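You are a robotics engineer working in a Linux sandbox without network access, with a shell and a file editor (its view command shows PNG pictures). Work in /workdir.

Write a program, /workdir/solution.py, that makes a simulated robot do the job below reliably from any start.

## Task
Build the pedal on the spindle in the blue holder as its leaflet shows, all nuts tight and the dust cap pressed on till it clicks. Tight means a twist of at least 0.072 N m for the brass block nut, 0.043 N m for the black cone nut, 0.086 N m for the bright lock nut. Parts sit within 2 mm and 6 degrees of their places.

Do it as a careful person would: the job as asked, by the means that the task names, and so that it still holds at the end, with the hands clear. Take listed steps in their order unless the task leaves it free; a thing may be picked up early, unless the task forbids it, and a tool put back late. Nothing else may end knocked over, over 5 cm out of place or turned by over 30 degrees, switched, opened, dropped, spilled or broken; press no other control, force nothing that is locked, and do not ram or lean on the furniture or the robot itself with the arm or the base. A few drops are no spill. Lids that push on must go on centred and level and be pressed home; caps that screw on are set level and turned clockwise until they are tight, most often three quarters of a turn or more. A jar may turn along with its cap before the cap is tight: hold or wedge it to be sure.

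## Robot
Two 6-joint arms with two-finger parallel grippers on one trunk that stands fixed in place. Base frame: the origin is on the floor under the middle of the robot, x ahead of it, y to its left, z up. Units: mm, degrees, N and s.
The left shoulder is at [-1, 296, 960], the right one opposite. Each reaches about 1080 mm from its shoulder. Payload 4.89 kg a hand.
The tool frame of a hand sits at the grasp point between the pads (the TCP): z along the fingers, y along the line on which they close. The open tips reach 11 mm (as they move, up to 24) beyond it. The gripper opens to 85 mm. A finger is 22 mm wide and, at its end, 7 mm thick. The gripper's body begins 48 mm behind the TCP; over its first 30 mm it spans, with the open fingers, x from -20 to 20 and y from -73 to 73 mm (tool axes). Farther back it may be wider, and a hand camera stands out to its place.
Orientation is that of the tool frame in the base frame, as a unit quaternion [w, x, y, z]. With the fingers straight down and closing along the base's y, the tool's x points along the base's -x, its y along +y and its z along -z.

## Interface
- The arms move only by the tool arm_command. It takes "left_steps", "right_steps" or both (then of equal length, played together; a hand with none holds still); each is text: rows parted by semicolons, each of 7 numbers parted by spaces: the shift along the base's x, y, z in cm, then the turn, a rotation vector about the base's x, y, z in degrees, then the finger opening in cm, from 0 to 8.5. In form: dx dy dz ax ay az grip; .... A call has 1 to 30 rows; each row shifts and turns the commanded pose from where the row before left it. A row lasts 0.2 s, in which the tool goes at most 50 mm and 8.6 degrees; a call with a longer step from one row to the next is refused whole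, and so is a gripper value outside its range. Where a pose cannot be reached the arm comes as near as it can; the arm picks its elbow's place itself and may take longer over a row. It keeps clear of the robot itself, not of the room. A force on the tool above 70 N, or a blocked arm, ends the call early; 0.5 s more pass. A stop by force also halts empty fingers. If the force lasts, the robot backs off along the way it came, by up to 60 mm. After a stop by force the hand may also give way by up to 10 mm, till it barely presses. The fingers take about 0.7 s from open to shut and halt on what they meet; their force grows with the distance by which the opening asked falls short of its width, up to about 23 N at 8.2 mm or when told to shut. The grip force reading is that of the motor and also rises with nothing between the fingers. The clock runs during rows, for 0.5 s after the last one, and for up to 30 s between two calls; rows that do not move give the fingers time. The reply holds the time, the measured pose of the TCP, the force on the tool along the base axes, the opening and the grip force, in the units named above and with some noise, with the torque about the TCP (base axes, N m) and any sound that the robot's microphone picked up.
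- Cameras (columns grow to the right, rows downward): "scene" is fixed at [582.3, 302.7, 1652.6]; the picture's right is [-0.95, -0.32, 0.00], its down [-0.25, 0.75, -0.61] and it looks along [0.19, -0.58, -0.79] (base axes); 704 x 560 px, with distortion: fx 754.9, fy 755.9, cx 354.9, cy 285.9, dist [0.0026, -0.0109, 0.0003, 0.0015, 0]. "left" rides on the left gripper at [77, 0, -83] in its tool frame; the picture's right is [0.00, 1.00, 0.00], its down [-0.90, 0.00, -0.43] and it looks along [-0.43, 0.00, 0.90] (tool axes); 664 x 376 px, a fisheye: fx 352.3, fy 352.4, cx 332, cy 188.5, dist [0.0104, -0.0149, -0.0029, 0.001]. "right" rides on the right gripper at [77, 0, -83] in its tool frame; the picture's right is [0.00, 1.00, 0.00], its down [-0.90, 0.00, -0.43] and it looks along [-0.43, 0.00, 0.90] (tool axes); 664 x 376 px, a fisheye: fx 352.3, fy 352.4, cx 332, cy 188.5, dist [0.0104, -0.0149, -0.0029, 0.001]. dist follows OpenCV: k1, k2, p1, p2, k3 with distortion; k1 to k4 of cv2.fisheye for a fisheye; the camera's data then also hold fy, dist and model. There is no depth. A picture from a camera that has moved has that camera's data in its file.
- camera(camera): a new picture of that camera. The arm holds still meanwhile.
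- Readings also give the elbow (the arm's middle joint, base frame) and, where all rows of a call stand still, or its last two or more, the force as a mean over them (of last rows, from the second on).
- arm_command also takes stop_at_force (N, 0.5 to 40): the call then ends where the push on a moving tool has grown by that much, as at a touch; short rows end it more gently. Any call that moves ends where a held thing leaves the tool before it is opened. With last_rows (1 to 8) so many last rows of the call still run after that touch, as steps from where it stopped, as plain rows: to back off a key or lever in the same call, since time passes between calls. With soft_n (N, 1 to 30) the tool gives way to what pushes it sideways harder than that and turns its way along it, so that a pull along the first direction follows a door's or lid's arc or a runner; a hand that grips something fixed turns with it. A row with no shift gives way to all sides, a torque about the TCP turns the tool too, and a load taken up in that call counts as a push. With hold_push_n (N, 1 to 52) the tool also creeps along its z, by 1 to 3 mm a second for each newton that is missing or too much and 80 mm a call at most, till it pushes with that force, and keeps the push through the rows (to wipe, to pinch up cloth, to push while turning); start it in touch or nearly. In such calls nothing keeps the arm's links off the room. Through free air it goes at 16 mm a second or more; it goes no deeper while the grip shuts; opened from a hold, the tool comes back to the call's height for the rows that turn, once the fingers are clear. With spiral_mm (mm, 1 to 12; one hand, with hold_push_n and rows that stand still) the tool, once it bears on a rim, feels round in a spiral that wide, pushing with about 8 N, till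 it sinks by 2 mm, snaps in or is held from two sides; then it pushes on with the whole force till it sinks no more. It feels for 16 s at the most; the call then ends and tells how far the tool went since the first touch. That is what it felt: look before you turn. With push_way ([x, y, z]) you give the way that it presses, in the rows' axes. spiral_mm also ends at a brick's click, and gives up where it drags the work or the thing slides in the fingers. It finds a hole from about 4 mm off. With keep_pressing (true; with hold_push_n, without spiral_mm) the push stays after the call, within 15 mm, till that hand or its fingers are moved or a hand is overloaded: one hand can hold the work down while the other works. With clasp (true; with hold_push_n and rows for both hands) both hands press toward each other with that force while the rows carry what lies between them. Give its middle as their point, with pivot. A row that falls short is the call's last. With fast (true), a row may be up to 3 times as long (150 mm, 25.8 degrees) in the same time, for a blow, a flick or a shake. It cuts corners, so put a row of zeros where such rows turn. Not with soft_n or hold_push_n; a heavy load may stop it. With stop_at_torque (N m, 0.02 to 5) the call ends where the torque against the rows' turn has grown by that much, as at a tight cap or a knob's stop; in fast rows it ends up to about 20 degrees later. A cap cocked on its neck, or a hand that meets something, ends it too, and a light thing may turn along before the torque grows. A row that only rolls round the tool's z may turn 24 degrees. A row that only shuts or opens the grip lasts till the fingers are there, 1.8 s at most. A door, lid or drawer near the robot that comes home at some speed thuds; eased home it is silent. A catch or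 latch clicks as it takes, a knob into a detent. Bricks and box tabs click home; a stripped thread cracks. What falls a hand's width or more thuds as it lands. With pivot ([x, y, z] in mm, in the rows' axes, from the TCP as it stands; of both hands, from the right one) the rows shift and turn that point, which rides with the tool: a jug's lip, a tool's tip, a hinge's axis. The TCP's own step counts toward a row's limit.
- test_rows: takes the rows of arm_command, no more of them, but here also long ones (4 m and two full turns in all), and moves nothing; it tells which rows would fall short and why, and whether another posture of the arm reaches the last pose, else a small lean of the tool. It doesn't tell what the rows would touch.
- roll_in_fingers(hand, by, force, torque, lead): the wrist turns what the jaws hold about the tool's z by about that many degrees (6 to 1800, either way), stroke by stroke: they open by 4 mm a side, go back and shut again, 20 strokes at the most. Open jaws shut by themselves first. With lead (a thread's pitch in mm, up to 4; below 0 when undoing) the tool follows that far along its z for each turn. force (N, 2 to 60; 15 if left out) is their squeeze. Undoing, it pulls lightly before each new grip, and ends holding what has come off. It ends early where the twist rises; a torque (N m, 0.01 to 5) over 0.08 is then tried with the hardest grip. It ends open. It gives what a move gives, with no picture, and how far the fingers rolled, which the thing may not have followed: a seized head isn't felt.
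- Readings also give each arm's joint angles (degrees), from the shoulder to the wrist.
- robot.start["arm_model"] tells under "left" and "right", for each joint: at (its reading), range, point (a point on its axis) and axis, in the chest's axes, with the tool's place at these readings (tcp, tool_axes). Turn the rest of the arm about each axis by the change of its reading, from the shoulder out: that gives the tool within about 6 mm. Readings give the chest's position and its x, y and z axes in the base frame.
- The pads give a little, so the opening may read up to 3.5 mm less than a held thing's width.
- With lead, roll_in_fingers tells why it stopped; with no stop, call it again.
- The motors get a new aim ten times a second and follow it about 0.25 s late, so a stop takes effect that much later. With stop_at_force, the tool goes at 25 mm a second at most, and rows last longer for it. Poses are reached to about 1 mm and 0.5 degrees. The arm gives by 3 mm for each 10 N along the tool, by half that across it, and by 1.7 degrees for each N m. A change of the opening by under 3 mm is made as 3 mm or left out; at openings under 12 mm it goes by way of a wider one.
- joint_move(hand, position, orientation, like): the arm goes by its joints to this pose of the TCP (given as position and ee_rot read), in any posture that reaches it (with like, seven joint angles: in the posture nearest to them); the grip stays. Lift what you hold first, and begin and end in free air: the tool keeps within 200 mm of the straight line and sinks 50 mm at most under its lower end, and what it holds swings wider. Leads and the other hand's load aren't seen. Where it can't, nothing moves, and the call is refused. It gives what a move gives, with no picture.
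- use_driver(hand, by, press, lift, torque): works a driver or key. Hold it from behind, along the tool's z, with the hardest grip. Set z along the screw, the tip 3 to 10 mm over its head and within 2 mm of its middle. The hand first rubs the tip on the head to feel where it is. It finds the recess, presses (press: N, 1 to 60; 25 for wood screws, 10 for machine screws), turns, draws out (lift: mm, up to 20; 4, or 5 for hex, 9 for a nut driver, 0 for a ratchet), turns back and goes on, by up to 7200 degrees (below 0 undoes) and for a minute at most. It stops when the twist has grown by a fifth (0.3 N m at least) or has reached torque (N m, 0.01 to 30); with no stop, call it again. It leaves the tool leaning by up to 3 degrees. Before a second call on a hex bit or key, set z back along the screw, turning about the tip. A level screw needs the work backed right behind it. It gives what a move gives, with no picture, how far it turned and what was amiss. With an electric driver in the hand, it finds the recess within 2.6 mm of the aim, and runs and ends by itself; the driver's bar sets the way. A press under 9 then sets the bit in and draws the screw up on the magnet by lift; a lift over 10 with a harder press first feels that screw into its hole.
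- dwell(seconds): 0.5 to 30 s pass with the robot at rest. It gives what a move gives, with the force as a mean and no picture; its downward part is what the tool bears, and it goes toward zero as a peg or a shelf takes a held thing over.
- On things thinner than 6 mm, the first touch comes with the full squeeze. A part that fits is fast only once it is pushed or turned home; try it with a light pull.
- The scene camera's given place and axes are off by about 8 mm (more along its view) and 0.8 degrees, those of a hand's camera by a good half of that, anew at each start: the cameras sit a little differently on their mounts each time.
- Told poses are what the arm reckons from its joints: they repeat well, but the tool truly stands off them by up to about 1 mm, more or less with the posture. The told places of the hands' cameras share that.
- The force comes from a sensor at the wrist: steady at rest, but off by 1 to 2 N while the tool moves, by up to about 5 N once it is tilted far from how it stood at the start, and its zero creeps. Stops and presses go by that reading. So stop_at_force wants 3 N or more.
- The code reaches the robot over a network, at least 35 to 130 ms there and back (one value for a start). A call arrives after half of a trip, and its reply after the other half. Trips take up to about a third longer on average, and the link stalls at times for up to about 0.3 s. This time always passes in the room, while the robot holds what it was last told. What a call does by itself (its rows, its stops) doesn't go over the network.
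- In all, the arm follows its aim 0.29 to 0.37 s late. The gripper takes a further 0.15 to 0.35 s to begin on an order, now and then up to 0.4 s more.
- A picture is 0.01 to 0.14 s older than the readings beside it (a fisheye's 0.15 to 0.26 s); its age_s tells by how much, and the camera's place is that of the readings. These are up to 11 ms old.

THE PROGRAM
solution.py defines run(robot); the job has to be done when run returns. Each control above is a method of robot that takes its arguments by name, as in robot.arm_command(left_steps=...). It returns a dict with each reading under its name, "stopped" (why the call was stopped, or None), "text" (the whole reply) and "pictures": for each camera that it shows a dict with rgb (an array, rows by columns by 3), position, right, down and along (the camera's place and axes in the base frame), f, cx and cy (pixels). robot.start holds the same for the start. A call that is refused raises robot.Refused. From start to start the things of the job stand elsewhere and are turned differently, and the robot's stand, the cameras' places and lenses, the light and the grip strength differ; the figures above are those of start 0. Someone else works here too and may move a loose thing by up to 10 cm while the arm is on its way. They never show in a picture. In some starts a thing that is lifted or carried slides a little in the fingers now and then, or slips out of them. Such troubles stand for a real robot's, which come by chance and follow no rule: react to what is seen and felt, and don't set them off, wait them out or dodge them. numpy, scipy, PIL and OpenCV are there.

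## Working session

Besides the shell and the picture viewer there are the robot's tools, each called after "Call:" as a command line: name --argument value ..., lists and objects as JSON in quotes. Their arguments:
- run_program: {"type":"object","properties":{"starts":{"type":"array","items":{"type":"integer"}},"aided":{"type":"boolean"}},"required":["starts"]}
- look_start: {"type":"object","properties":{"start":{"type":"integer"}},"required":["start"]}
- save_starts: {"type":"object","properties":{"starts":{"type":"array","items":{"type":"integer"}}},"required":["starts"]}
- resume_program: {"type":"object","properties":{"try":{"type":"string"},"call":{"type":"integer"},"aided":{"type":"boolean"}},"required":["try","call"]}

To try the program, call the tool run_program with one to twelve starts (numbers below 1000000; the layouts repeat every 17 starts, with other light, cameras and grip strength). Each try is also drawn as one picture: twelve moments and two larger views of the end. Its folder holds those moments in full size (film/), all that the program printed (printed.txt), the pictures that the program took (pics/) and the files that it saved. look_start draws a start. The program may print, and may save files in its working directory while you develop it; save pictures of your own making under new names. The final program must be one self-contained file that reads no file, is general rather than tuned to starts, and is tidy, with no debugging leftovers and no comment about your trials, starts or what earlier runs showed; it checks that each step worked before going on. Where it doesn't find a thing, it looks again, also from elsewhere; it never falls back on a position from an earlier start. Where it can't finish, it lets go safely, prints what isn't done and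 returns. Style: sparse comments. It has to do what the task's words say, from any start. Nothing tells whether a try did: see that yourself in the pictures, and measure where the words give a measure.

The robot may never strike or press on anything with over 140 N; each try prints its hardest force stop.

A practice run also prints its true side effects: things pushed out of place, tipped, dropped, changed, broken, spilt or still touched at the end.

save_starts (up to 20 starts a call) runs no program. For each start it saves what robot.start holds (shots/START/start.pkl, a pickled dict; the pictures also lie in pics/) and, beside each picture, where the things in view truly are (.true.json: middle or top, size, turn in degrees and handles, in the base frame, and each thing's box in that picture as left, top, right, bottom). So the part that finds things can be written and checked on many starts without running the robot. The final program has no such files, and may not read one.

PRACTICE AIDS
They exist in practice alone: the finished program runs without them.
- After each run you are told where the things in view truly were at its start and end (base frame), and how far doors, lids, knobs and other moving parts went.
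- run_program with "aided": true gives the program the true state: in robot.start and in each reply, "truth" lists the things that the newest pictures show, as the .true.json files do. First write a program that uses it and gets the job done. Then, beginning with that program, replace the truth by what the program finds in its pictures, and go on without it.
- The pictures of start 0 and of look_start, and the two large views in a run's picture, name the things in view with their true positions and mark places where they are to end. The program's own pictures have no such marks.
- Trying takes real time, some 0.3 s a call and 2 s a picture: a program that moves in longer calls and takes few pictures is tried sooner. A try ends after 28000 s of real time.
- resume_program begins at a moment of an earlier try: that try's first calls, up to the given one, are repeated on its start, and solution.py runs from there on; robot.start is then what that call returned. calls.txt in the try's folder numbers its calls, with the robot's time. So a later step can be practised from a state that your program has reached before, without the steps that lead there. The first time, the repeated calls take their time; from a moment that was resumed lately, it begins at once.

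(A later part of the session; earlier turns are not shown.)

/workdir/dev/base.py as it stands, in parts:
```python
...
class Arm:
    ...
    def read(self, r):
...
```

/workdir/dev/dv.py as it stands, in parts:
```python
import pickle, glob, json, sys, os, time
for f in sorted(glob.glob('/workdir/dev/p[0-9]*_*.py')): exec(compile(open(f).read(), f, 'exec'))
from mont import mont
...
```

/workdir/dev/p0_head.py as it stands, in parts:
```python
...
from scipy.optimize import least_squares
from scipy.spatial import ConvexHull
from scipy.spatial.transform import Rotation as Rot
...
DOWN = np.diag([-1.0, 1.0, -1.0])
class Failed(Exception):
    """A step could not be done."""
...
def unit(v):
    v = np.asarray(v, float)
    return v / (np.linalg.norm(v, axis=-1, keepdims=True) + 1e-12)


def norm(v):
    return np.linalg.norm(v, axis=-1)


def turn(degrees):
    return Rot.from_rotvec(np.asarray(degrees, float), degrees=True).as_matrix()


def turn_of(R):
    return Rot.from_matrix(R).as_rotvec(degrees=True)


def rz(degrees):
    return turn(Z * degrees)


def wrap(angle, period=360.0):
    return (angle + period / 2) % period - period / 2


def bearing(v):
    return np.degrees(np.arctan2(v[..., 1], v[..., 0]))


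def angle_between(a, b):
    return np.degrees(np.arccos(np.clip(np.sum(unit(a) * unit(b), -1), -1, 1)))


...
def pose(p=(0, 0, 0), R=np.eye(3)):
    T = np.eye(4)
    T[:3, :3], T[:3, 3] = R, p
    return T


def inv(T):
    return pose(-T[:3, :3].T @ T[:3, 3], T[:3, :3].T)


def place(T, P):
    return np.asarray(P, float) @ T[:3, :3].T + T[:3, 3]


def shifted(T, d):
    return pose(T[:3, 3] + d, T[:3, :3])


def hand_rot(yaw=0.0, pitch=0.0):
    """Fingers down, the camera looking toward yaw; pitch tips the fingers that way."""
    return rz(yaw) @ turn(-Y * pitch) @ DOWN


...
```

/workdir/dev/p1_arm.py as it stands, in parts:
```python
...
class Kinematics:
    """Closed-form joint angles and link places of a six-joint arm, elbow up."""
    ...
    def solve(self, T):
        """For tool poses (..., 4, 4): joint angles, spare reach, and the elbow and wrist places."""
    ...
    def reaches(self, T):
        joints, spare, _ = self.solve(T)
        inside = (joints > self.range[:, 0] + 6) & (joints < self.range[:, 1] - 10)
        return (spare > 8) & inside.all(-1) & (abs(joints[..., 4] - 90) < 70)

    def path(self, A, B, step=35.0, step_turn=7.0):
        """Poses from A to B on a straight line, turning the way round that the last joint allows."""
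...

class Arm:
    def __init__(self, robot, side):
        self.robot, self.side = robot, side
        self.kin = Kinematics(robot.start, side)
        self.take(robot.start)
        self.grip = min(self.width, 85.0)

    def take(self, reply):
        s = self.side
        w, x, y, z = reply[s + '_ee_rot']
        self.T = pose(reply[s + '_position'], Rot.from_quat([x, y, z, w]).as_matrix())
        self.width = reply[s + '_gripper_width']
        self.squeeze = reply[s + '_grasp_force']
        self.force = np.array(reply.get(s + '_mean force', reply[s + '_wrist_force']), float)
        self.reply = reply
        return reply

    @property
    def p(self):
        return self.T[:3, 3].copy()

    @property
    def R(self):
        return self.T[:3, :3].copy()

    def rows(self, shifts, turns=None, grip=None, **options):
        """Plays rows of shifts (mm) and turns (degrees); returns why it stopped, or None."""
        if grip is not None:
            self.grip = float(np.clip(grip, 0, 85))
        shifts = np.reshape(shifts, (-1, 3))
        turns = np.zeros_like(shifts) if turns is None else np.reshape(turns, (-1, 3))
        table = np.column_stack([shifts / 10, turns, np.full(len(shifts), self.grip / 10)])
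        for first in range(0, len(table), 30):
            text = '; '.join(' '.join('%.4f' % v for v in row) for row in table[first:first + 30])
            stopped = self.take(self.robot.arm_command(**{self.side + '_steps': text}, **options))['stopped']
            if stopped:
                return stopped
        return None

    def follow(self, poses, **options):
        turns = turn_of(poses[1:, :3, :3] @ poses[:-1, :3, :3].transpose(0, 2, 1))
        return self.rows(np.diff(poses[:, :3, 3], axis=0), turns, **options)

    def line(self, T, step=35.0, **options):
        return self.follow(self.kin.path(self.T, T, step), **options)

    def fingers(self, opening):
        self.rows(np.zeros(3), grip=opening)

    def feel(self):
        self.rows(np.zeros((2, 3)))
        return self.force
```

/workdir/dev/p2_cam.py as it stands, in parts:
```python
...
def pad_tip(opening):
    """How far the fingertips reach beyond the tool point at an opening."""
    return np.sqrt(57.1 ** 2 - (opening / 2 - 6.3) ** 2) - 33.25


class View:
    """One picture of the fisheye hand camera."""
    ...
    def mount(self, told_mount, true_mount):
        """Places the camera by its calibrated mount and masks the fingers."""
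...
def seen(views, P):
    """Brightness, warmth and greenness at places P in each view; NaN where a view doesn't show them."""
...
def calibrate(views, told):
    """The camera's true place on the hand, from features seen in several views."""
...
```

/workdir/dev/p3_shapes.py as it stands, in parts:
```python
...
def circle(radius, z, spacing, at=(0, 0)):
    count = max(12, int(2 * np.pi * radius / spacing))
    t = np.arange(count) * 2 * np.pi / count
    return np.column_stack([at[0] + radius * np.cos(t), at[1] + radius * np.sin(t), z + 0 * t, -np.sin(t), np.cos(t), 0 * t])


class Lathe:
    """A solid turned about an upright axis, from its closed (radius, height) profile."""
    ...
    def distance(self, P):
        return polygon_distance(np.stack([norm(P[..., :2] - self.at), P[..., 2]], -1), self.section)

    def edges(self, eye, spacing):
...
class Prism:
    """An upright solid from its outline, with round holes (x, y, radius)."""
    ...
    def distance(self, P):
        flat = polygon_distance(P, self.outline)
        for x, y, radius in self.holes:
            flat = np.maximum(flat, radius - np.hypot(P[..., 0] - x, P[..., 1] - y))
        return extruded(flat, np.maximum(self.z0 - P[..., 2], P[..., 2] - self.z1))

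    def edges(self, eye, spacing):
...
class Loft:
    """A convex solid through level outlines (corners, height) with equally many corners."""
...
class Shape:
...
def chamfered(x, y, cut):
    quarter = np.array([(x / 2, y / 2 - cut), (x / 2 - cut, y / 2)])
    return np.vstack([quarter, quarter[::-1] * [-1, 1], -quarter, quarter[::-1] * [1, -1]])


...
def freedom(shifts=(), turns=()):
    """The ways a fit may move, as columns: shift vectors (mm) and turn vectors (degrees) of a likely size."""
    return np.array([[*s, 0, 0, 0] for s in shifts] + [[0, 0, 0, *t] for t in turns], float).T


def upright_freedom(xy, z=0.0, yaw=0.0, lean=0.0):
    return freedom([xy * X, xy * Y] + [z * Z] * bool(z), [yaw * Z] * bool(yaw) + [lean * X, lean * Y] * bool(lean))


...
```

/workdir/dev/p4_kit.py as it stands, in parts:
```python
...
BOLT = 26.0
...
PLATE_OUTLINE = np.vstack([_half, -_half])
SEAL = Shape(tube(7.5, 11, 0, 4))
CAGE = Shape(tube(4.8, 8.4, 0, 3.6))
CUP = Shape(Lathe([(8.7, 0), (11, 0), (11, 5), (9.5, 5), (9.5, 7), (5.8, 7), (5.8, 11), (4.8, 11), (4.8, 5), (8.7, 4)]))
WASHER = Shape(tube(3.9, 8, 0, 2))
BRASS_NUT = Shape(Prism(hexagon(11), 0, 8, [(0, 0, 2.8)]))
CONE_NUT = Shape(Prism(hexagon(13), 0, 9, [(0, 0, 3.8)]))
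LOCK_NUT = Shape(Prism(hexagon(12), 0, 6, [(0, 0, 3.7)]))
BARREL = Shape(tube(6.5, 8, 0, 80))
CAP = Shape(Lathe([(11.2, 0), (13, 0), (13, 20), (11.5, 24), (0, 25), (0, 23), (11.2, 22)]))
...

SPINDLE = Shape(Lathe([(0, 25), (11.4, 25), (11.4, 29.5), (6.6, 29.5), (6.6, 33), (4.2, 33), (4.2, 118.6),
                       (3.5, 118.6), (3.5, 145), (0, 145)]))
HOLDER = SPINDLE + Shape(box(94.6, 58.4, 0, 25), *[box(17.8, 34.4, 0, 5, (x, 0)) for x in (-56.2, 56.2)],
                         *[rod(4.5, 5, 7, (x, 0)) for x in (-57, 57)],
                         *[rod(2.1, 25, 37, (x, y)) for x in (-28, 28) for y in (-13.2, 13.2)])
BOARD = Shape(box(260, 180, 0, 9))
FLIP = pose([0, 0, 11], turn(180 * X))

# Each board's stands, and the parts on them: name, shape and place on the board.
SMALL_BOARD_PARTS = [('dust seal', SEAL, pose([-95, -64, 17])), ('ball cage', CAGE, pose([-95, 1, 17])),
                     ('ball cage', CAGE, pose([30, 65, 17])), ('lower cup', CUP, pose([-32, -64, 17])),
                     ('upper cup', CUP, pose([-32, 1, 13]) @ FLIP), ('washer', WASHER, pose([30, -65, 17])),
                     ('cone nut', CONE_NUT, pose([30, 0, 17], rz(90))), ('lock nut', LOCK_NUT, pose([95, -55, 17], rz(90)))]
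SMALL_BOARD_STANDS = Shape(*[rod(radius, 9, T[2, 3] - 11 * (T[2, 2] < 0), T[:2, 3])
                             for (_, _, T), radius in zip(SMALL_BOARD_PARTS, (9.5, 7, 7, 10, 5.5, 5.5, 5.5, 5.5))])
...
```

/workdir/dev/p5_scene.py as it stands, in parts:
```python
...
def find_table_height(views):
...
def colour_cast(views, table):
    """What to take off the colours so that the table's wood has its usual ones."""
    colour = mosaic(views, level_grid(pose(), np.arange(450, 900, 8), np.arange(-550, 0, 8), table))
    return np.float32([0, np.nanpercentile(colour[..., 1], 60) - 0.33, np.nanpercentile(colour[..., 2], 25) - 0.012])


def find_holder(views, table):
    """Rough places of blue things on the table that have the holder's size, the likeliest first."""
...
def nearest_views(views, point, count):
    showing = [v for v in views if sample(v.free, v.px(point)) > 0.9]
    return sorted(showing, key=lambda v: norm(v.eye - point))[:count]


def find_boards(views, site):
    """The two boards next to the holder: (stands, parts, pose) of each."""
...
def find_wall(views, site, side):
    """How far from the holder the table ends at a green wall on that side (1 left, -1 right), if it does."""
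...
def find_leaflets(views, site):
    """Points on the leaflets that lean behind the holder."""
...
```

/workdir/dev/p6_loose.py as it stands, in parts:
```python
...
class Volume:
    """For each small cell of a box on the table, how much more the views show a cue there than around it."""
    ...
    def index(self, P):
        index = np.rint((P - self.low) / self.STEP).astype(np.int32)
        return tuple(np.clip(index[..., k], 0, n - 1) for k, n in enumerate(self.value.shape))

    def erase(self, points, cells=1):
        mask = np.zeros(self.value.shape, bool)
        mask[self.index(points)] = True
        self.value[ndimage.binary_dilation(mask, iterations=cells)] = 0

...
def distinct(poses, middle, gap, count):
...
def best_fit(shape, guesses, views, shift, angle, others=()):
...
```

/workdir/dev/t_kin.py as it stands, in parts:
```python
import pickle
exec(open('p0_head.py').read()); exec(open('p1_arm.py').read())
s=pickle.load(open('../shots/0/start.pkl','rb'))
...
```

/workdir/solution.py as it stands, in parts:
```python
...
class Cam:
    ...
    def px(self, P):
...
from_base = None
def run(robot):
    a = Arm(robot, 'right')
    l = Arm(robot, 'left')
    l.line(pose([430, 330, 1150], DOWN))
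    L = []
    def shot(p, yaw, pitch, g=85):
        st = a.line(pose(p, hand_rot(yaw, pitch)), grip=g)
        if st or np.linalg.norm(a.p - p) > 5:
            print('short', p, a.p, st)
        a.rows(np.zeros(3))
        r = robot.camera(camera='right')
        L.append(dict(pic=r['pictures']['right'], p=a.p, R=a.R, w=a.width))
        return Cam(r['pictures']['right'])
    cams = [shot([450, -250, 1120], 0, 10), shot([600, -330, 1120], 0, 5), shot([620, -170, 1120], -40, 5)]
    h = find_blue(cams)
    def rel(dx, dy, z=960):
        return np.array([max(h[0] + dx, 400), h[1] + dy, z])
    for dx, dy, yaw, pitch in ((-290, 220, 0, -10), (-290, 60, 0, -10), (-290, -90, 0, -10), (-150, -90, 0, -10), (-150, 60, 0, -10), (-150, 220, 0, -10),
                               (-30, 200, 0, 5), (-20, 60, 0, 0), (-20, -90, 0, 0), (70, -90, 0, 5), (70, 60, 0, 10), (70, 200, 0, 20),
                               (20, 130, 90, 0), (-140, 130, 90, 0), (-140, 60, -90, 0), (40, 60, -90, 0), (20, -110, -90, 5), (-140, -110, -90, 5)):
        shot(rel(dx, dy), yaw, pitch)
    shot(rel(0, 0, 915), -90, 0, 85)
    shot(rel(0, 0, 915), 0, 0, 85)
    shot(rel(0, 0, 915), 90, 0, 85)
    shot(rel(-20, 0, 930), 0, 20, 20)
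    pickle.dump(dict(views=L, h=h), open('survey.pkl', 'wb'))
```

```bash
cd /workdir/dev
python - <<'E'
s=open('p4_kit.py').read()
a=s.index('CAP ='); b=s.index('SPINDLE =')
s=s[:a]+'''CAP = Shape(Lathe([(11.6, 0), (12.9, 0), (12.9, 17.5), (11.4, 22.7), (0, 24.3), (0, 23), (10.5, 21.5), (11.6, 17.5)]))
PLATE = Shape(Prism(PLATE_OUTLINE, 0, 2.6, [(0, 0, 9.9), (BOLT, 0, 3), (-BOLT, 0, 3)]))
FRAME = Shape(Prism(PLATE_OUTLINE, 2.4, 5, [(0, 0, 9.9)]),
              *[solid for x in (-BOLT, BOLT) for solid in (rod(4, 0, 2.4, (x, 0)), box(5.6, 5.6, 5, 80, (x, 0)), rod(2.5, 80, 99.5, (x, 0)))])
BLOCK = Shape(Loft((chamfered(16.8, 18, 2), 0), (chamfered(21, 24.4, 2.8), 6.8),
                   (chamfered(21, 24.4, 2.8), 74.8), (chamfered(16.8, 18, 2), 81.6)))

'''+s[b:]
open('p4_kit.py','w').write(s)

s=open('p1_arm.py').read()
a=s.index('class Arm:')
s=s[:a]+'''class Arm:
    def __init__(self, robot, side):
        self.robot, self.side = robot, side
        self.kin = Kinematics(robot.start, side)
        self.take(robot.start)
        self.aim, self.grip = self.T, min(self.width, 85.0)

    def take(self, reply):
        s = self.side
        w, x, y, z = reply[s + '_ee_rot']
        self.T = pose(reply[s + '_position'], Rot.from_quat([x, y, z, w]).as_matrix())
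        self.width = reply[s + '_gripper_width']
        self.force = np.array(reply.get(s + '_mean force', reply[s + '_wrist_force']), float)
        self.moment = np.array(reply[s + '_moment'], float)
        self.text = reply['text']
        return reply.get('stopped')

    @property
    def p(self):
        return self.T[:3, 3].copy()

    def rows(self, shifts, turns=None, grip=None, **options):
        """Plays rows of shifts (mm) and turns (degrees); returns why it stopped, or None."""
        if grip is not None:
            self.grip = float(np.clip(grip, 0, 85))
        shifts = np.reshape(shifts, (-1, 3))
        turns = np.zeros_like(shifts) if turns is None else np.reshape(turns, (-1, 3))
        table = np.column_stack([shifts / 10, turns, np.full(len(shifts), self.grip / 10)])
        for first in range(0, len(table), 30):
            text = '; '.join(' '.join('%.4f' % v for v in row) for row in table[first:first + 30])
            stopped = self.take(self.robot.arm_command(**{self.side + '_steps': text}, **options))
            for row in table[first:first + 30]:
                self.aim = pose(self.aim[:3, 3] + 10 * row[:3], turn(row[3:6]) @ self.aim[:3, :3])
            if stopped or norm(self.aim[:3, 3] - self.p) > 8:
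                self.aim = self.T
            if stopped:
                return stopped
        return None

    def follow(self, poses, **options):
        turns = turn_of(poses[1:, :3, :3] @ poses[:-1, :3, :3].transpose(0, 2, 1))
        return self.rows(np.diff(poses[:, :3, 3], axis=0), turns, **options)

    def line(self, T, step=35.0, **options):
        """Moves on a straight line, making up for how far the tool now stands off its aim."""
        return self.follow(self.kin.path(self.T, T, step), **options)

    def shift(self, d, step=35.0, **options):
        count = max(1, int(np.ceil(norm(d) / step)))
        return self.rows(np.tile(np.asarray(d) / count, (count, 1)), **options)

    def fingers(self, opening):
        self.rows(np.zeros(3), grip=opening)

    def feel(self):
        self.rows(np.zeros((2, 3)))
        return self.force


'''
open('p1_arm.py','w').write(s)
E
cat > p7_world.py <<'E'
# ---------------------------------------------------------------- keeping clear of things

class Part:
    def __init__(self, name, shape, T):
        self.name, self.shape, self.T = name, shape, T
        self.fitted = False

    @property
    def middle(self):
        return place(self.T, self.shape.middle)


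def hand_boxes(opening):
    """Low and high corners, in the tool frame, of boxes that cover the gripper and its camera."""
    half, tip = opening / 2, pad_tip(opening)
    finger = [(11, half, half + 7, tip - 38, tip), (8, half + 7, half + 12, tip - 45, tip - 6),
              (19.5, half - 1, half + 31, -60, tip - 39), (19.5, max(half - 10, 0), half + 31, -60, -38)]
    boxes = [((-x, min(s * y0, s * y1), z0), (x, max(s * y0, s * y1), z1)) for x, y0, y1, z0, z1 in finger for s in (-1, 1)]
    wide = max(42, half + 31)
    boxes += [((-20, -wide, -80), (20, wide, -48)), ((-31, -wide, -100), (31, wide, -80)), ((-38, -38, -150), (38, 38, -100)),
              ((-56, -17, -120), (-34, 17, -82)), ((68, -14, -110), (96, 14, -82)), ((37, -8, -126), (80, 8, -100))]
    return np.array(boxes, float)


def corners(boxes):
    return np.concatenate([np.stack([boxes[:, i, 0], boxes[:, j, 1], boxes[:, k, 2]], -1)
                           for i, j, k in itertools.product((0, 1), repeat=3)])


class World:
    """What stands where, and how clear of it the arm would be."""
    FAR = 15.0

    def __init__(self, kin):
        self.kin, self.site, self.table = kin, None, None
        self.fixed, self.parts, self.boards, self.walls = [], [], [], []
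        self.leaflets = np.zeros((0, 3))

    def support(self, point):
        """The height of the table or board under a point."""
        on_board = any(BOARD.distance(place(inv(T), point) * [1, 1, 0] + 4 * Z) < 0 for T in self.boards)
        return self.table + BOARD.size[2] * on_board

    def solids(self, skip=()):
        return self.fixed + [(p.shape, p.T) for p in self.parts if p not in skip and p.T is not None]

    def points(self, skip=()):
        P = np.vstack([place(T, shape.skin) for shape, T in self.solids(skip)] + [self.leaflets])
        return P[P[:, 2] > self.table + 1].astype(np.float32)

    def room(self, poses):
        """How far the arm's links stay from the walls, the table and the leaflets; negative out of reach."""
        elbow, wrist1, wrist2, centre, _ = self.kin.solve(poses)[2]
        links = np.stack([elbow, wrist1, wrist2, centre, (wrist2 + centre) / 2, centre + 60 * poses[..., :3, 2]], -2)
        gap = (links[..., 2] - self.table - 60).min(-1)
        for inward, offset in self.walls:
            gap = np.minimum(gap, (links @ inward - offset - 54).min(-1))
        if len(self.leaflets):
            gap = np.minimum(gap, self.leaflet_tree.query(links)[0].min(-1) - 60)
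        return np.where(self.kin.reaches(poses), gap, -99)

    def clearance(self, poses, opening, P, load=None, floor=-99.0):
        """The least gap between the hand, with its load (shape, place in the hand), and the points P, table or walls."""
        boxes, least = hand_boxes(opening).astype(np.float32), self.FAR
        outer, low, high = corners(boxes), boxes[:, 0].min(0) - self.FAR, boxes[:, 1].max(0) + self.FAR
        for T in np.reshape(poses, (-1, 4, 4)):
            ends = place(T, outer)
            least = min([least, ends[:, 2].min() - self.table] + [(ends @ inward).min() - offset for inward, offset in self.walls])
            q = (P - T[:3, 3].astype(np.float32)) @ T[:3, :3].astype(np.float32)
            near = q[(q[:, 2] < high[2]) & (q[:, 2] > low[2])]
            near = near[((near[:, :2] > low[:2]) & (near[:, :2] < high[:2])).all(1), None]
            if len(near):
                outside = np.maximum(boxes[:, 0] - near, near - boxes[:, 1])
                least = min(least, (norm(np.maximum(outside, 0)) + np.minimum(outside.max(-1), 0)).min())
            if load is not None:
                least = min(least, load[0].distance(place(inv(load[1]), q), self.FAR).min())
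            if least < floor:
                break
        return least


E
python - <<'E'
s=open('/workdir/dev/p0_head.py').read()
s=s.replace('import ConvexHull','import ConvexHull, cKDTree')
open('/workdir/dev/p0_head.py','w').write(s)
E
cat > p8_look.py <<'E'
# ---------------------------------------------------------------- moving and looking

OVERVIEWS = [[(450, -250, 0, 10), (600, -330, 0, 5), (620, -170, -40, 5)],
             [(400, -100, 0, 10), (520, -380, 20, 10), (680, -250, 0, 15)]]
SURVEY = [(-290, 220, 0, -10), (-290, 60, 0, -10), (-290, -90, 0, -10), (-150, -90, 0, -10), (-150, 60, 0, -10),
          (-150, 220, 0, -10), (-30, 200, 0, 5), (-20, 60, 0, 0), (-20, -90, 0, 0), (70, -90, 0, 5), (70, 60, 0, 10),
          (70, 200, 0, 20), (20, 130, 90, 0), (-140, 130, 90, 0), (-140, 60, -90, 0), (40, 60, -90, 0),
          (20, -100, -90, 5), (-140, -100, -90, 5)]


class Worker:
    """The right arm with its camera, in the world that it has seen."""

    def __init__(self, robot):
        self.robot, self.arm = robot, Arm(robot, 'right')
        self.world = World(self.arm.kin)
        self.told_mount = self.mount = inv(self.arm.T) @ View(robot.start['pictures']['right'], 85).told
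        self.cast = np.zeros(3, np.float32)
        self.held = self.hold = None

    def look(self):
        self.arm.rows(np.zeros(3))
        view = View(self.robot.camera(camera='right')['pictures']['right'], self.arm.width)
        view.colour -= self.cast
        return view.mount(self.told_mount, self.mount)

    def look_from(self, T):
        if self.arm.line(T):
            raise Failed('the arm was stopped while looking round')
        return self.look()

    def survey_views(self):
        site, views = self.world.site, []
        for ahead, left, yaw, pitch in SURVEY:
            T = site @ pose([ahead, left, 220], hand_rot(yaw, pitch))
            T[0, 3] = max(T[0, 3], 400)
            views.append(self.look_from(T))
        return views + [self.look_from(site @ pose([0, 0, 185], hand_rot(yaw))) for yaw in (-90, 0, 90)]

    def survey(self):
        """Finds the holder, calibrates the camera and maps the bench."""
        world, views = self.world, []
        left = Arm(self.robot, 'left')
        left.line(pose([430, 330, 1150], DOWN))
        for places in OVERVIEWS:
            views += [self.look_from(pose([x, y, 1120], hand_rot(yaw, pitch))) for x, y, yaw, pitch in places]
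            table = find_table_height(views)
            cast = colour_cast(views, table)
            self.cast = self.cast + cast
            for view in views:
                view.colour -= cast
            guesses = find_holder(views, table)
            if guesses:
                break
        else:
            raise Failed('the blue holder was not found')
        world.site = guesses[0] @ pose(R=rz(-90))
        near = self.survey_views()
        views += near
        self.mount = calibrate(views, self.told_mount)
        for view in views:
            view.mount(self.told_mount, self.mount)
        holder, score = fit(HOLDER, guesses[0], nearest_views(views, guesses[0][:3, 3], 8), upright_freedom(8, 8, 4), 4, rounds=3)
        if score < 0.4:
            raise Failed('the blue holder was not recognised')
        world.holder, world.site, world.table = holder, holder @ pose(R=rz(-90)), holder[2, 3]
        world.fixed.append((HOLDER, holder))
        for side in (-1, 1):
            edge = find_wall(views, world.site, side)
            if edge is not None:
                inward = -side * world.site[:3, 1]
                world.walls.append((inward, inward @ world.site[:3, 3] - edge))
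        world.leaflets = find_leaflets(views, world.site)
        world.leaflet_tree = cKDTree(world.leaflets)
        boards = find_boards(views, world.site) or find_boards(views + self.survey_views(), world.site)
        if not boards:
            raise Failed('the boards with the parts were not found')
        for stands, parts, T in boards:
            world.boards.append(T)
            world.fixed += [(BOARD, T), (stands, T)]
            world.parts += [Part(name, shape, T @ at) for name, shape, at in parts]
        world.parts += [Part('frame', FRAME, None), Part('tread block', BLOCK, None), Part('tread block', BLOCK, None),
                        Part('dust cap', CAP, None)]
        self.find_missing(near)
        return views

    def find_missing(self, views):
        """Searches the views for the parts whose place isn't known."""
        world = self.world
        low, high = world.site[:3, 3] + [-390, -310, 0], world.site[:3, 3] + [260, 330, 106]
        behind = np.vstack([world.leaflets + d * world.site[:3, 0] for d in range(0, 120, 4)])
        for shape, cue, surround, guess in ((BLOCK, grey_cue, 21, block_guesses), (CAP, grey_cue, 21, cap_guesses),
                                            (FRAME, thin_cue, 9, frame_guesses)):
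            missing = [part for part in world.parts if part.T is None and part.shape is shape and part is not self.held]
            if not missing:
                continue
            volume = Volume(views, cue, surround, low, high)
            volume.erase(behind[behind[:, 2] < high[2]], 2)
            for known, T in world.solids():
                if known in (BLOCK, CAP):
                    volume.erase(place(T, known.skin), 3)
            volume.erase(world.points())
            fits = [best_fit(shape, guesses, views, 3, 4) for guesses in guess(volume, len(missing) + 3)]
            found = distinct([T for T, score in sorted(fits, key=lambda f: -f[1]) if score > 0.41], shape.middle, 15, len(missing))
            for part, T in zip(missing, found):
                part.T = T

    def load(self):
        return None if self.held is None else (self.held.shape, self.hold)

    def route(self, goal):
        """A clear way to goal: straight if possible, else up, across and down, or by way of the free front."""
        world, start, opening = self.world, self.arm.T, max(self.arm.grip, self.arm.width)
        P, load = world.points([self.held]), self.load()
        need = min(7.0, *[world.clearance(T, opening, P, load) - 0.7 for T in (start, goal)])
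        lifted = lambda T, z: shifted(T, Z * max(z - T[2, 3], 0))
        routes = [[start, goal]]
        for z in world.table + np.array([110, 150, 190, 240, 290]):
            routes.append([start, lifted(start, z), lifted(goal, z), goal])
        for z in world.table + np.array([190, 240, 290]):
            for yaw in (0, 90, -90):
                front = world.site @ pose([-130, 60, z - world.table], hand_rot(yaw))
                for inward in (0, 50):
                    ends = [shifted(lifted(T, z), -inward * world.site[:3, 0]) for T in (start, goal)]
                    routes.append([start, ends[0], front, ends[1], goal])
        for stops in routes:
            fine = np.concatenate([world.kin.path(a, b, 8, 3) for a, b in zip(stops, stops[1:])])
            inner = np.minimum(norm(fine[:, :3, 3] - start[:3, 3]), norm(fine[:, :3, 3] - goal[:3, 3])) > 25
            if (world.room(fine).min() > min(0, world.room(start) - 1) and world.clearance(fine, opening, P, load, need) >= need
                    and world.clearance(fine[inner], opening, P, load, need) >= min(need + 3, 7)):
                return stops
        return None

    def travel(self, goal):
        stops = self.route(goal)
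        if stops is None:
            raise Failed('no clear way for the arm')
        stops[0] = self.arm.aim
        legs = [self.world.kin.path(a, b, 25) for a, b in zip(stops, stops[1:])]
        legs = [np.concatenate([leg[1:], leg[-1:]]) for leg in legs if not np.allclose(leg[0], leg[-1], atol=0.02)]
        if legs and self.arm.follow(np.concatenate([self.arm.aim[None]] + legs)[:-1]):
            raise Failed('the arm was stopped on its way')
        if norm(self.arm.p - goal[:3, 3]) > 4:
            raise Failed('the arm fell short of its goal')


E
cat > dbg.py <<'E'
import pickle, os, glob, time
np.set_printoptions(precision=2, suppress=True, linewidth=170, legacy='1.25')
class Counted:
    def __init__(s, robot, n=0): s.__dict__.update(r=robot, n=n, start=robot.start, Refused=robot.Refused)
    def __getattr__(s, k):
        f = getattr(s.r, k)
        def g(**kw):
            s.n += 1
            out = f(**kw)
            if k != 'camera':
                s.last = out
                with open('log.txt', 'a') as fh:
                    fh.write('%d %.1f %s %s -> p %s w %s F %s M %s | %s | %s\n' % (s.n, out.get('clock', 0), k, {a: (b if not isinstance(b, str) else '%d rows %s' % (b.count(';') + 1, b[:50])) for a, b in kw.items()},
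                        out.get('right_position'), out.get('right_gripper_width'), out.get('right_mean force', out.get('right_wrist_force')), out.get('right_moment'), out.get('stopped'),
                        {a: b for a, b in out.items() if not a.startswith(('left', 'right', 'chest')) and a not in ('text', 'pictures', 'clock', 'stopped', 'truth')}))
            return out
        return g
class _P(pickle.Pickler):
    def persistent_id(s, o):
        if isinstance(o, Counted): return 'robot'
        if isinstance(o, Shape):
            for k, v in globals().items():
                if v is o: return k
        if isinstance(o, type) and globals().get(o.__name__) is o and o.__module__ == __name__: return o.__name__
        return None
def save(w, name):
    with open('ck_%s.pkl' % name, 'wb') as f: _P(f).dump(w)
    print('CK', name, 'call', w.robot.n)
    open('ck_%s.n' % name, 'w').write(str(w.robot.n))
def restore(robot, path):
    class U(pickle.Unpickler):
        def persistent_load(s, k): return robot if k == 'robot' else globals()[k]
    if robot is not None: robot.n = int(open(path[:-3] + 'n').read())
    return U(open(path, 'rb')).load()
def overlay(view,items,centre,half=40,S=5,gamma=.7,spacing=1.5):
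    u=np.round(view.px(centre)).astype(int)
    A=np.array([[S,0,S*(half-u[0])],[0,S,S*(half-u[1])]],float)
    im=cv2.warpAffine(np.ascontiguousarray(view.rgb[:,:,::-1]),A,(int(2*half*S),int(2*half*S)),flags=cv2.INTER_CUBIC)
    im=(255*(im/255.)**gamma).astype(np.uint8)
    for k,(sh,T) in enumerate(items):
        P,_=sh.edges(place(inv(T),view.eye),spacing)
        for q in view.px(place(T,P))@A[:,:2].T+A[:,2]:
            cv2.circle(im,tuple(np.round(q*16).astype(int)),12,[(0,0,255),(0,255,0),(255,0,255),(255,255,0)][k%4],-1,cv2.LINE_AA,4)
    return im[::-1,::-1].copy()
SHOWN = [0]
def show(label, view, items, centre=None, half=None):
    sh, T = items[0]
    centre = place(T, sh.middle) if centre is None else centre
    half = half or int(np.clip(norm(sh.size) * 0.7 * 350 / norm(view.eye - centre) + 12, 40, 180))
    im = overlay(view, items, centre, half, 180 / half, spacing=max(1.2, half / 35))
    cv2.putText(im, label, (3, 14), 0, .45, (0, 255, 255)); SHOWN[0] += 1
    cv2.imwrite('ov_%03d.png' % SHOWN[0], im)
E
cat > mk.py <<'E'
import glob,sys
src=''.join(open(f).read() for f in sorted(glob.glob('/workdir/dev/p[0-9]*_*.py')))
if len(sys.argv)>1:
    src=src.replace('def run(robot)','def final_run(robot)')+'\n'+open('/workdir/dev/dbg.py').read()+'\nARGS=%r\n'%sys.argv[2:]+open('/workdir/dev/'+sys.argv[1]).read()
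else:
    src=''.join(l for l in src.splitlines(True) if not l.rstrip().endswith('#dbg'))
compile(src,'s','exec'); open('/workdir/solution.py','w').write(src.rstrip()+'\n')
E
cat > x1.py <<'E'
def run(robot):
    w = Worker(Counted(robot)); t=time.time()
    V = w.survey()
    print(time.time()-t, w.world.holder[:3,3], w.world.walls, w.mount[:3,3]-w.told_mount[:3,3])
    for p in w.world.parts[-4:]: print(p.name, None if p.T is None else (p.middle, p.T[:3,2]))
    for v in V: v.gx=v.gy=v.colour=v.free=None
    with open('views.pkl','wb') as f: _P(f).dump(V)
    save(w, 'survey')
E
python mk.py x1.py
```

```text
(no output)
```

Call:
run_program --starts '[0]'

```text
start 0: the program ran to its end; ended at 84 s after 73 calls; force stops 0; side effects: none; picture: runs/012_start0/film.png
truly, at the start (base frame, mm): dust seal middle [774.0, -515.0, 759.0], turned -77.0 degrees; ball cage middle [760.0, -451.0, 759.0], turned -77.0 degrees; ball cage middle [867.0, -360.0, 759.0], turned -77.0 degrees; pedal cup middle [836.0, -500.0, 762.0], turned -77.0 degrees; pedal cup middle [821.0, -437.0, 758.0], turned -77.0 degrees; pedal cage frame middle [932.0, -219.0, 790.0], turned -145.0 degrees; chrome barrel middle [769.0, -149.0, 792.0], turned -94.0 degrees; tread block middle [992.0, -8.0, 781.0], turned -93.0 degrees; tread block middle [989.0, -118.0, 762.0], turned -5.0 degrees; outer end plate middle [846.0, -57.0, 759.0], turned -94.0 degrees; spindle washer middle [896.0, -486.0, 758.0], turned -77.0 degrees; brass block nut middle [724.0, -18.0, 761.0], turned -94.0 degrees; brass block nut middle [719.0, -78.0, 761.0], turned -94.0 degrees; black cone nut middle [881.0, -423.0, 761.0], turned -77.0 degrees; bright lock nut middle [957.0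, -462.0, 760.0], turned -77.0 degrees; black dust cap middle [717.0, -261.0, 752.0], turned -77.0 degrees
truly, at the end (base frame, mm): dust seal middle [774.0, -515.0, 759.0], turned -77.0 degrees; ball cage middle [760.0, -451.0, 759.0], turned -77.0 degrees; ball cage middle [867.0, -360.0, 759.0], turned -77.0 degrees; pedal cup middle [836.0, -500.0, 762.0], turned -77.0 degrees; pedal cup middle [821.0, -437.0, 758.0], turned -77.0 degrees; pedal cage frame middle [932.0, -219.0, 790.0], turned -145.0 degrees; chrome barrel middle [769.0, -149.0, 792.0], turned -94.0 degrees; tread block middle [992.0, -8.0, 781.0], turned -93.0 degrees; tread block middle [989.0, -118.0, 762.0], turned -5.0 degrees; outer end plate middle [846.0, -57.0, 759.0], turned -94.0 degrees; spindle washer middle [896.0, -486.0, 758.0], turned -77.0 degrees; brass block nut middle [724.0, -18.0, 761.0], turned -94.0 degrees; brass block nut middle [719.0, -78.0, 761.0], turned -94.0 degrees; black cone nut middle [881.0, -423.0, 761.0], turned -77.0 degrees; bright lock nut middle [957.0, -462.0, 760.0], turned -77.0 degrees; black dust cap middle [717.0, -261.0, 752.0], turned -77.0 degrees
74.6391031742096 [ 824.61 -264.3   739.13] [(array([0., 1., 0.]), -581.8549767985076)] [ 2.45 -6.13  4.58]
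frame (array([ 931.71, -219.03,  788.66]), array([-0., -0.,  1.]))
tread block (array([ 989.08, -117.79,  760.12]), array([-0.96,  0.09, -0.28]))
tread block (array([991.6 ,  -7.19, 779.82]), array([-0.,  0.,  1.]))
dust cap (array([ 716.41, -260.31,  751.34]), array([0., 0., 1.]))
CK survey call 73
```

```bash
cd /workdir; ls dev runs/012_start0
tail -3 runs/012_start0/log.txt | cut -c1-400
```

```text
dev:
base.py
cache
dbg.py
dv.py
ex1.py
ex2.py
ex3.py
ex4.py
ex5.py
ex6.py
mk.py
mont.py
p0_head.py
p1_arm.py
p2_cam.py
p3_shapes.py
p4_kit.py
p5_scene.py
p6_loose.py
p7_world.py
p8_look.py
t_cal.py
t_cal2.py
t_col.py
t_fing.py
t_geo.py
t_geo2.py
t_hull.py
t_kin.py
t_leaf.py
t_loose.py
t_map.py
t_scene.py
t_wall.py
x1.py

runs/012_start0:
calls.txt
ck_survey.n
ck_survey.pkl
film
film.png
log.txt
pics
printed.txt
solution.py
views.pkl
69 78.9 arm_command {'right_steps': '1 rows 0.0000 0.0000 0.0000 0.0000 0.0000 0.0000 8.5000'} -> p [826.7, -254.0, 918.8] w 85.2 F [-0.14, -0.03, 0.42] M [0.03, -0.05, -0.03] | None | {}
71 82.8 arm_command {'right_steps': '15 rows -0.0013 0.0000 0.0013 0.0037 0.0309 6.0229 8.5000;'} -> p [827.1, -254.0, 919.6] w 85.2 F [-0.2, -0.3, 0.5] M [0.04, -0.03, -0.01] | None | {}
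72 83.7 arm_command {'right_steps': '1 rows 0.0000 0.0000 0.0000 0.0000 0.0000 0.0000 8.5000'} -> p [827.1, -254.1, 919.3] w 85.2 F [-0.13, -0.14, 0.29] M [0.0, -0.05, -0.02] | None | {}
```

```bash
cd /workdir/dev; python - <<'E'
s=open('p4_kit.py').read()
a=s.index('CUP ='); b=s.index('WASHER =')
s=s[:a]+'''CUP_PROFILE = np.array([(8.7, 0), (10.8, 0), (10.8, 3), (9.5, 3), (9.5, 7), (5.8, 7), (5.8, 11), (4.8, 11), (4.8, 5), (8.7, 4)])
LOWER_CUP = Shape(Lathe(CUP_PROFILE))
UPPER_CUP = Shape(Lathe(CUP_PROFILE[::-1] * [1, -1] + [0, 11]))
'''+s[b:]
s=s.replace("FLIP = pose([0, 0, 11], turn(180 * X))\n","").replace("'lower cup', CUP","'lower cup', LOWER_CUP").replace("'upper cup', CUP, pose([-32, 1, 13]) @ FLIP","'upper cup', UPPER_CUP, pose([-32, 1, 13])")
s=s.replace("T[2, 3] - 11 * (T[2, 2] < 0)","T[2, 3]")
open('p4_kit.py','w').write(s)
E
cat > p9_hand.py <<'E'
# ---------------------------------------------------------------- taking hold

ROUND = (SEAL, CAGE, LOWER_CUP, UPPER_CUP, WASHER, BARREL, CAP)
NUTS = (BRASS_NUT, CONE_NUT, LOCK_NUT)
# Width between the pads, height of the hold on the part, and how far a pad may reach below that height.
RING_HOLDS = {SEAL: (21.6, 2, 4.5), CAGE: (16.8, 1.8, 4.8), LOWER_CUP: (21.6, 1.5, 4.8), UPPER_CUP: (21.6, 9.5, 5),
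              WASHER: (15.8, 1, 4.5), BRASS_NUT: (11, 5.5, 4.8), CONE_NUT: (13, 6.5, 4.8), LOCK_NUT: (12, 4.5, 4.2)}


class Grasp:
    """A way to hold a part: the tool's pose in the part's frame."""

    def __init__(self, width, at, yaw, pitch, on_pad, cost):
        self.width, self.pitch, self.cost = width, pitch, cost
        self.G = pose(at, hand_rot(yaw, pitch)) @ pose([-on_pad[0], 0, on_pad[1] - pad_tip(width)])


def near_corner(pitch, reach):
    """The spot on a pad (across it, back from its tip) that its lowest corner reaches so far below."""
    s, c = abs(np.sin(np.radians(pitch))), np.cos(np.radians(pitch))
    if s < 0.1:
        return 0.0, reach
    inset = reach / (s + c)
    return np.sign(pitch) * (11 - inset), inset


def grasps(shape):
    if shape in RING_HOLDS:
        width, height, reach = RING_HOLDS[shape]
        yaws = range(0, 360, 60 if shape in NUTS else 15)
        return [Grasp(width, height * Z, yaw, pitch, near_corner(pitch, reach), cost)
                for yaw in yaws for pitch, cost in ((-35, 0), (-28, 2), (-43, 2), (-52, 5), (-18, 6), (0, 8))]
    pitches = (0, -15, 15, -30, 30, -45, 45, -60, 60, -72, 72)
    if shape is BARREL:
        return [Grasp(16, 72 * Z, yaw, pitch, (0, 14), abs(pitch + 10) / 10) for yaw in range(0, 360, 30) for pitch in pitches]
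    if shape is CAP:
        return [Grasp(25.8, 14 * Z, yaw, pitch, near_corner(pitch, 10), abs(pitch) / 10)
                for yaw in range(0, 360, 15) for pitch in pitches]
    if shape is PLATE:
        return [Grasp(27.8, 1.3 * Z, yaw, pitch, near_corner(pitch, 4.5), abs(pitch + 30) / 10)
                for yaw in (0, 180) for pitch in pitches[:7]]
    if shape is FRAME:
        return [Grasp(57.6, height * Z, yaw, pitch, near_corner(pitch, 9), abs(pitch) / 10 + abs(height - 70) / 20)
                for yaw in (90, 270) for pitch in pitches for height in (72, 60, 45, 30)]
    return [Grasp(24.6 if yaw % 180 == 0 else 21.6, height * Z, yaw, pitch, near_corner(pitch, 12), abs(pitch) / 10 + abs(height - 65) / 20)
            for yaw in (0, 90, 180, 270) for pitch in pitches for height in (66, 55, 41)]


def turns_allowed(shape):
    return range(0, 360, 15) if shape in ROUND + NUTS else (0, 180)


def stretch(T, way, length, step=6.0):
    return np.array([shifted(T, way * d) for d in np.linspace(0, length, int(np.ceil(length / step)) + 1)])


class Handler(Worker):
    def way_in(self, part, grasp):
        """How to come at a part with a grasp: (cost, opening, way out), or None."""
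        world, T = self.world, part.T @ grasp.G
        if world.room(T) < 0 or T[2, 2] > -0.3:
            return None
        others = world.points([part])
        others = others[norm(others - T[:3, 3]) < 330]
        shut = world.clearance(T, grasp.width, others)
        if shut < 0.3:
            return None
        everything = np.vstack([others, place(part.T, part.shape.skin).astype(np.float32)])
        for gap, extra in ((5, 0), (3, 1), (2, 3)):
            opening = grasp.width + 2 * gap
            for way in (Z, -T[:3, 2]):
                path = stretch(T, way, 45)
                least = world.clearance(path, opening, everything, floor=0.8)
                if least >= 0.8 and world.room(path).min() >= 0:
                    lift = stretch(shifted(T, 4 * Z), Z, 60)
                    if world.room(lift).min() >= 0 and world.clearance(lift, grasp.width, others, floor=0.8) >= 0.8:
                        return extra + max(0, 2.5 - least) + max(0, 20 - world.room(T)) / 10, opening, way
        return None

    def way_down(self, part, hold, width, seat, top):
        """How to bring a held part down a rod from height top: (cost, the part's pose at its seat, drop left), or None."""
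        world, options = self.world, []
        P = world.points([part])
        P = P[norm(P - seat[:3, 3]) < 330]
        for spin in turns_allowed(part.shape):
            T = seat @ pose(R=rz(spin)) @ inv(hold)
            room = world.room(np.array([T, shifted(T, Z * (top + 25 - seat[2, 3])), shifted(T, Z * (top - seat[2, 3]) - 40 * T[:3, 2])])).min()
            if room >= 0:
                options.append((abs(wrap(bearing(-T[:3, 0]) - 90)) / 90 + max(0, 20 - room) / 10, spin, T))
        best = None
        for cost, spin, T in sorted(options, key=lambda option: option[0]):
            if best and cost > best[0]:
                break
            clear = lambda rise: min(world.clearance(shifted(T, Z * rise), w, P) for w in (width, width + 7)) >= 1.0
            depth, drop = top - seat[2, 3], None
            for rise in np.r_[np.arange(depth, 8, -6), 8, 6, 5, 4, 3, 2, 1, 0]:
                if rise <= depth:
                    if not clear(rise):
                        break
                    drop = rise
            if drop is not None and (best is None or cost + drop / 4 < best[0]):
                if world.clearance(stretch(shifted(T, Z * drop), -T[:3, 2], 40), width + 7, P, floor=1) >= 1:
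                    best = cost + drop / 4, seat @ pose(R=rz(spin)), drop
        return best

    def choose(self, part, onward):
        """The best grasp that can take the part and for which onward gives a plan (cost first)."""
        best, known = None, {}
        for grasp in sorted(grasps(part.shape), key=lambda g: g.cost):
            if best and grasp.cost + min(plan[0] for plan in known.values() if plan) >= best[0]:
                break
            way = self.way_in(part, grasp)
            if way is None:
                continue
            key = grasp.pitch if part.shape in ROUND + NUTS else grasp
            if key not in known:
                known[key] = onward(grasp)
            if known[key]:
                cost = grasp.cost + way[0] + known[key][0] + abs(wrap(bearing(-(part.T @ grasp.G)[:3, 0]) - 90)) / 120
                if best is None or cost < best[0]:
                    best = cost, grasp, way, known[key]
        return best

    def close_in(self, T, way, distance, force=6):
        """Comes to T against way from distance away, in shorter and shorter legs that trim the sideways error."""
        for left in [d for d in (10, 5, 2.2) if d < distance - 2] + [0]:
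            if self.arm.line(shifted(T, way * left), step=5 if left >= 10 else 1.2, stop_at_force=force):
                return False
        return True

    def pick(self, part, grasp, opening, way):
        arm = self.arm
        arm.fingers(opening)
        self.travel(shifted(part.T @ grasp.G, way * 45))
        view = self.look()
        T, score = fit(part.shape, part.T, [view], upright_freedom(1.5, 0, 3 * (part.shape not in ROUND)), 1.2)
        print('  pre', part.name, T[:3, 3] - part.T[:3, 3], round(score, 2), 'pitch', grasp.pitch, 'yaw', bearing(-arm.T[:3, 0]).round(), opening, way)  #dbg
        show('pre ' + part.name, view, [(part.shape, T)])  #dbg
        part.T = T
        if not self.close_in(part.T @ grasp.G, way, 45):
            raise Failed('the hand met something on its way to the ' + part.name)
        print('  at', arm.p - (part.T @ grasp.G)[:3, 3])  #dbg
        arm.fingers(max(grasp.width - 9, 0))
        arm.feel()
        print('  width', arm.width, grasp.width, arm.force)  #dbg
        self.held, self.hold = part, inv(arm.T) @ part.T
        self.hold[1, 3] = inv(grasp.G)[1, 3]
        arm.shift(12 * Z, step=3)
        print('  lifted', arm.width, arm.force)  #dbg
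        arm.shift(48 * Z, step=16)
        part.T = None


E
cat > x2.py <<'E'
def sight(w, part, seat, top):
    arm=w.arm
    T = shifted(seat, Z*(top+10-seat[2,3])) @ inv(w.hold)
    w.travel(shifted(T, -28*unit(T[:3,0]*[1,1,0])))
    v = w.look(); R=arm.T[:3,:3]
    P = v.tool @ w.hold
    side=R[:,1]; fwd=unit(R[:,0]*[1,1,0])
    Q, sc = fit(part.shape, P, [v], freedom([side*.5, fwd*1.2], [side*2]), 1.0)
    H, sh = fit(SPINDLE, w.world.holder, [v], upright_freedom(1), 1.0, others=[(part.shape,Q)])
    print('  inhand', (Q[:3,3]-P[:3,3])@np.array([fwd,side,Z]).T, angle_between(Q[:3,2],Z).round(1), round(sc,2), 'spindle', H[:3,3]-w.world.holder[:3,3], round(sh,2))
    show('hand', v, [(part.shape,Q),(SPINDLE,H)], place(Q,[0,0,0])+14*fwd, 80)
    w.hold = inv(v.tool) @ Q
    return H[:3,3]-w.world.holder[:3,3]
def put(w, name, z, k=0):
    arm, W = w.arm, w.world
    part=[p for p in W.parts if p.name==name and not p.fitted][k]
    seat=W.holder@pose([0,0,z]); top=W.table+145
    t=time.time()
    _,g,(c,opening,way),(c2,goal,drop)=w.choose(part, lambda g: w.way_down(part, inv(g.G), g.width, seat, top))
    print(name,'plan',round(time.time()-t,1),c,c2,drop)
    w.pick(part,g,opening,way)
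    c2,goal,drop=w.way_down(part,w.hold,g.width,seat,top)
    d=sight(w,part,goal,top); goal=shifted(goal,d)
    at=lambda z: pose(goal[:3,3]*[1,1,0]+z*Z, goal[:3,:3])@inv(w.hold)
    arm.line(at(top+10))
    ok=w.close_in(at(top-4),Z,14,3); print('  entry',ok,arm.p-at(top-4)[:3,3],arm.feel())
    if ok:
        st=arm.line(at(goal[2,3]+drop),step=4,stop_at_force=4); print('  down',st,(arm.T@w.hold)[2,3]-W.table,drop,arm.feel())
        show('down', w.look(), [(part.shape,arm.T@w.hold)])
        arm.fingers(g.width+7); w.held=None; part.T=goal; part.fitted=True
        arm.shift(-40*arm.T[:3,2],step=10)
        w.travel(W.site@pose([-45,0,75],hand_rot(0,30))); v=w.look()
        Q,sc=fit(part.shape,goal,[v],freedom([2*Z]),1.0); print('  seat',Q[2,3]-W.table,sc); part.T=Q
        show('seat',v,[(part.shape,Q)])
def run(robot):
    robot=Counted(robot); w=restore(robot,'/workdir/runs/012_start0/ck_survey.pkl')
    for p in w.world.parts:
        if p.name=='upper cup': p.T=p.T@inv(pose([0,0,11],turn(180*X)))
    put(w,'dust seal',29.5); save(w,'seal')
    put(w,'ball cage',33); save(w,'cage')
    put(w,'lower cup',33.5); save(w,'cup')
E
python - <<'E'
s=open('/workdir/dev/x1.py').read().replace('Worker(','Handler(')
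open('/workdir/dev/x1.py','w').write(s)
s=open('/workdir/dev/x2.py').read()
s=s.replace("""    robot=Counted(robot); w=restore(robot,'/workdir/runs/012_start0/ck_survey.pkl')
    for p in w.world.parts:
        if p.name=='upper cup': p.T=p.T@inv(pose([0,0,11],turn(180*X)))
""","""    w=Handler(Counted(robot)); w.survey(); save(w,'survey')
""")
open('/workdir/dev/x2.py','w').write(s)
E
python mk.py x2.py
```

```text
(no output)
```

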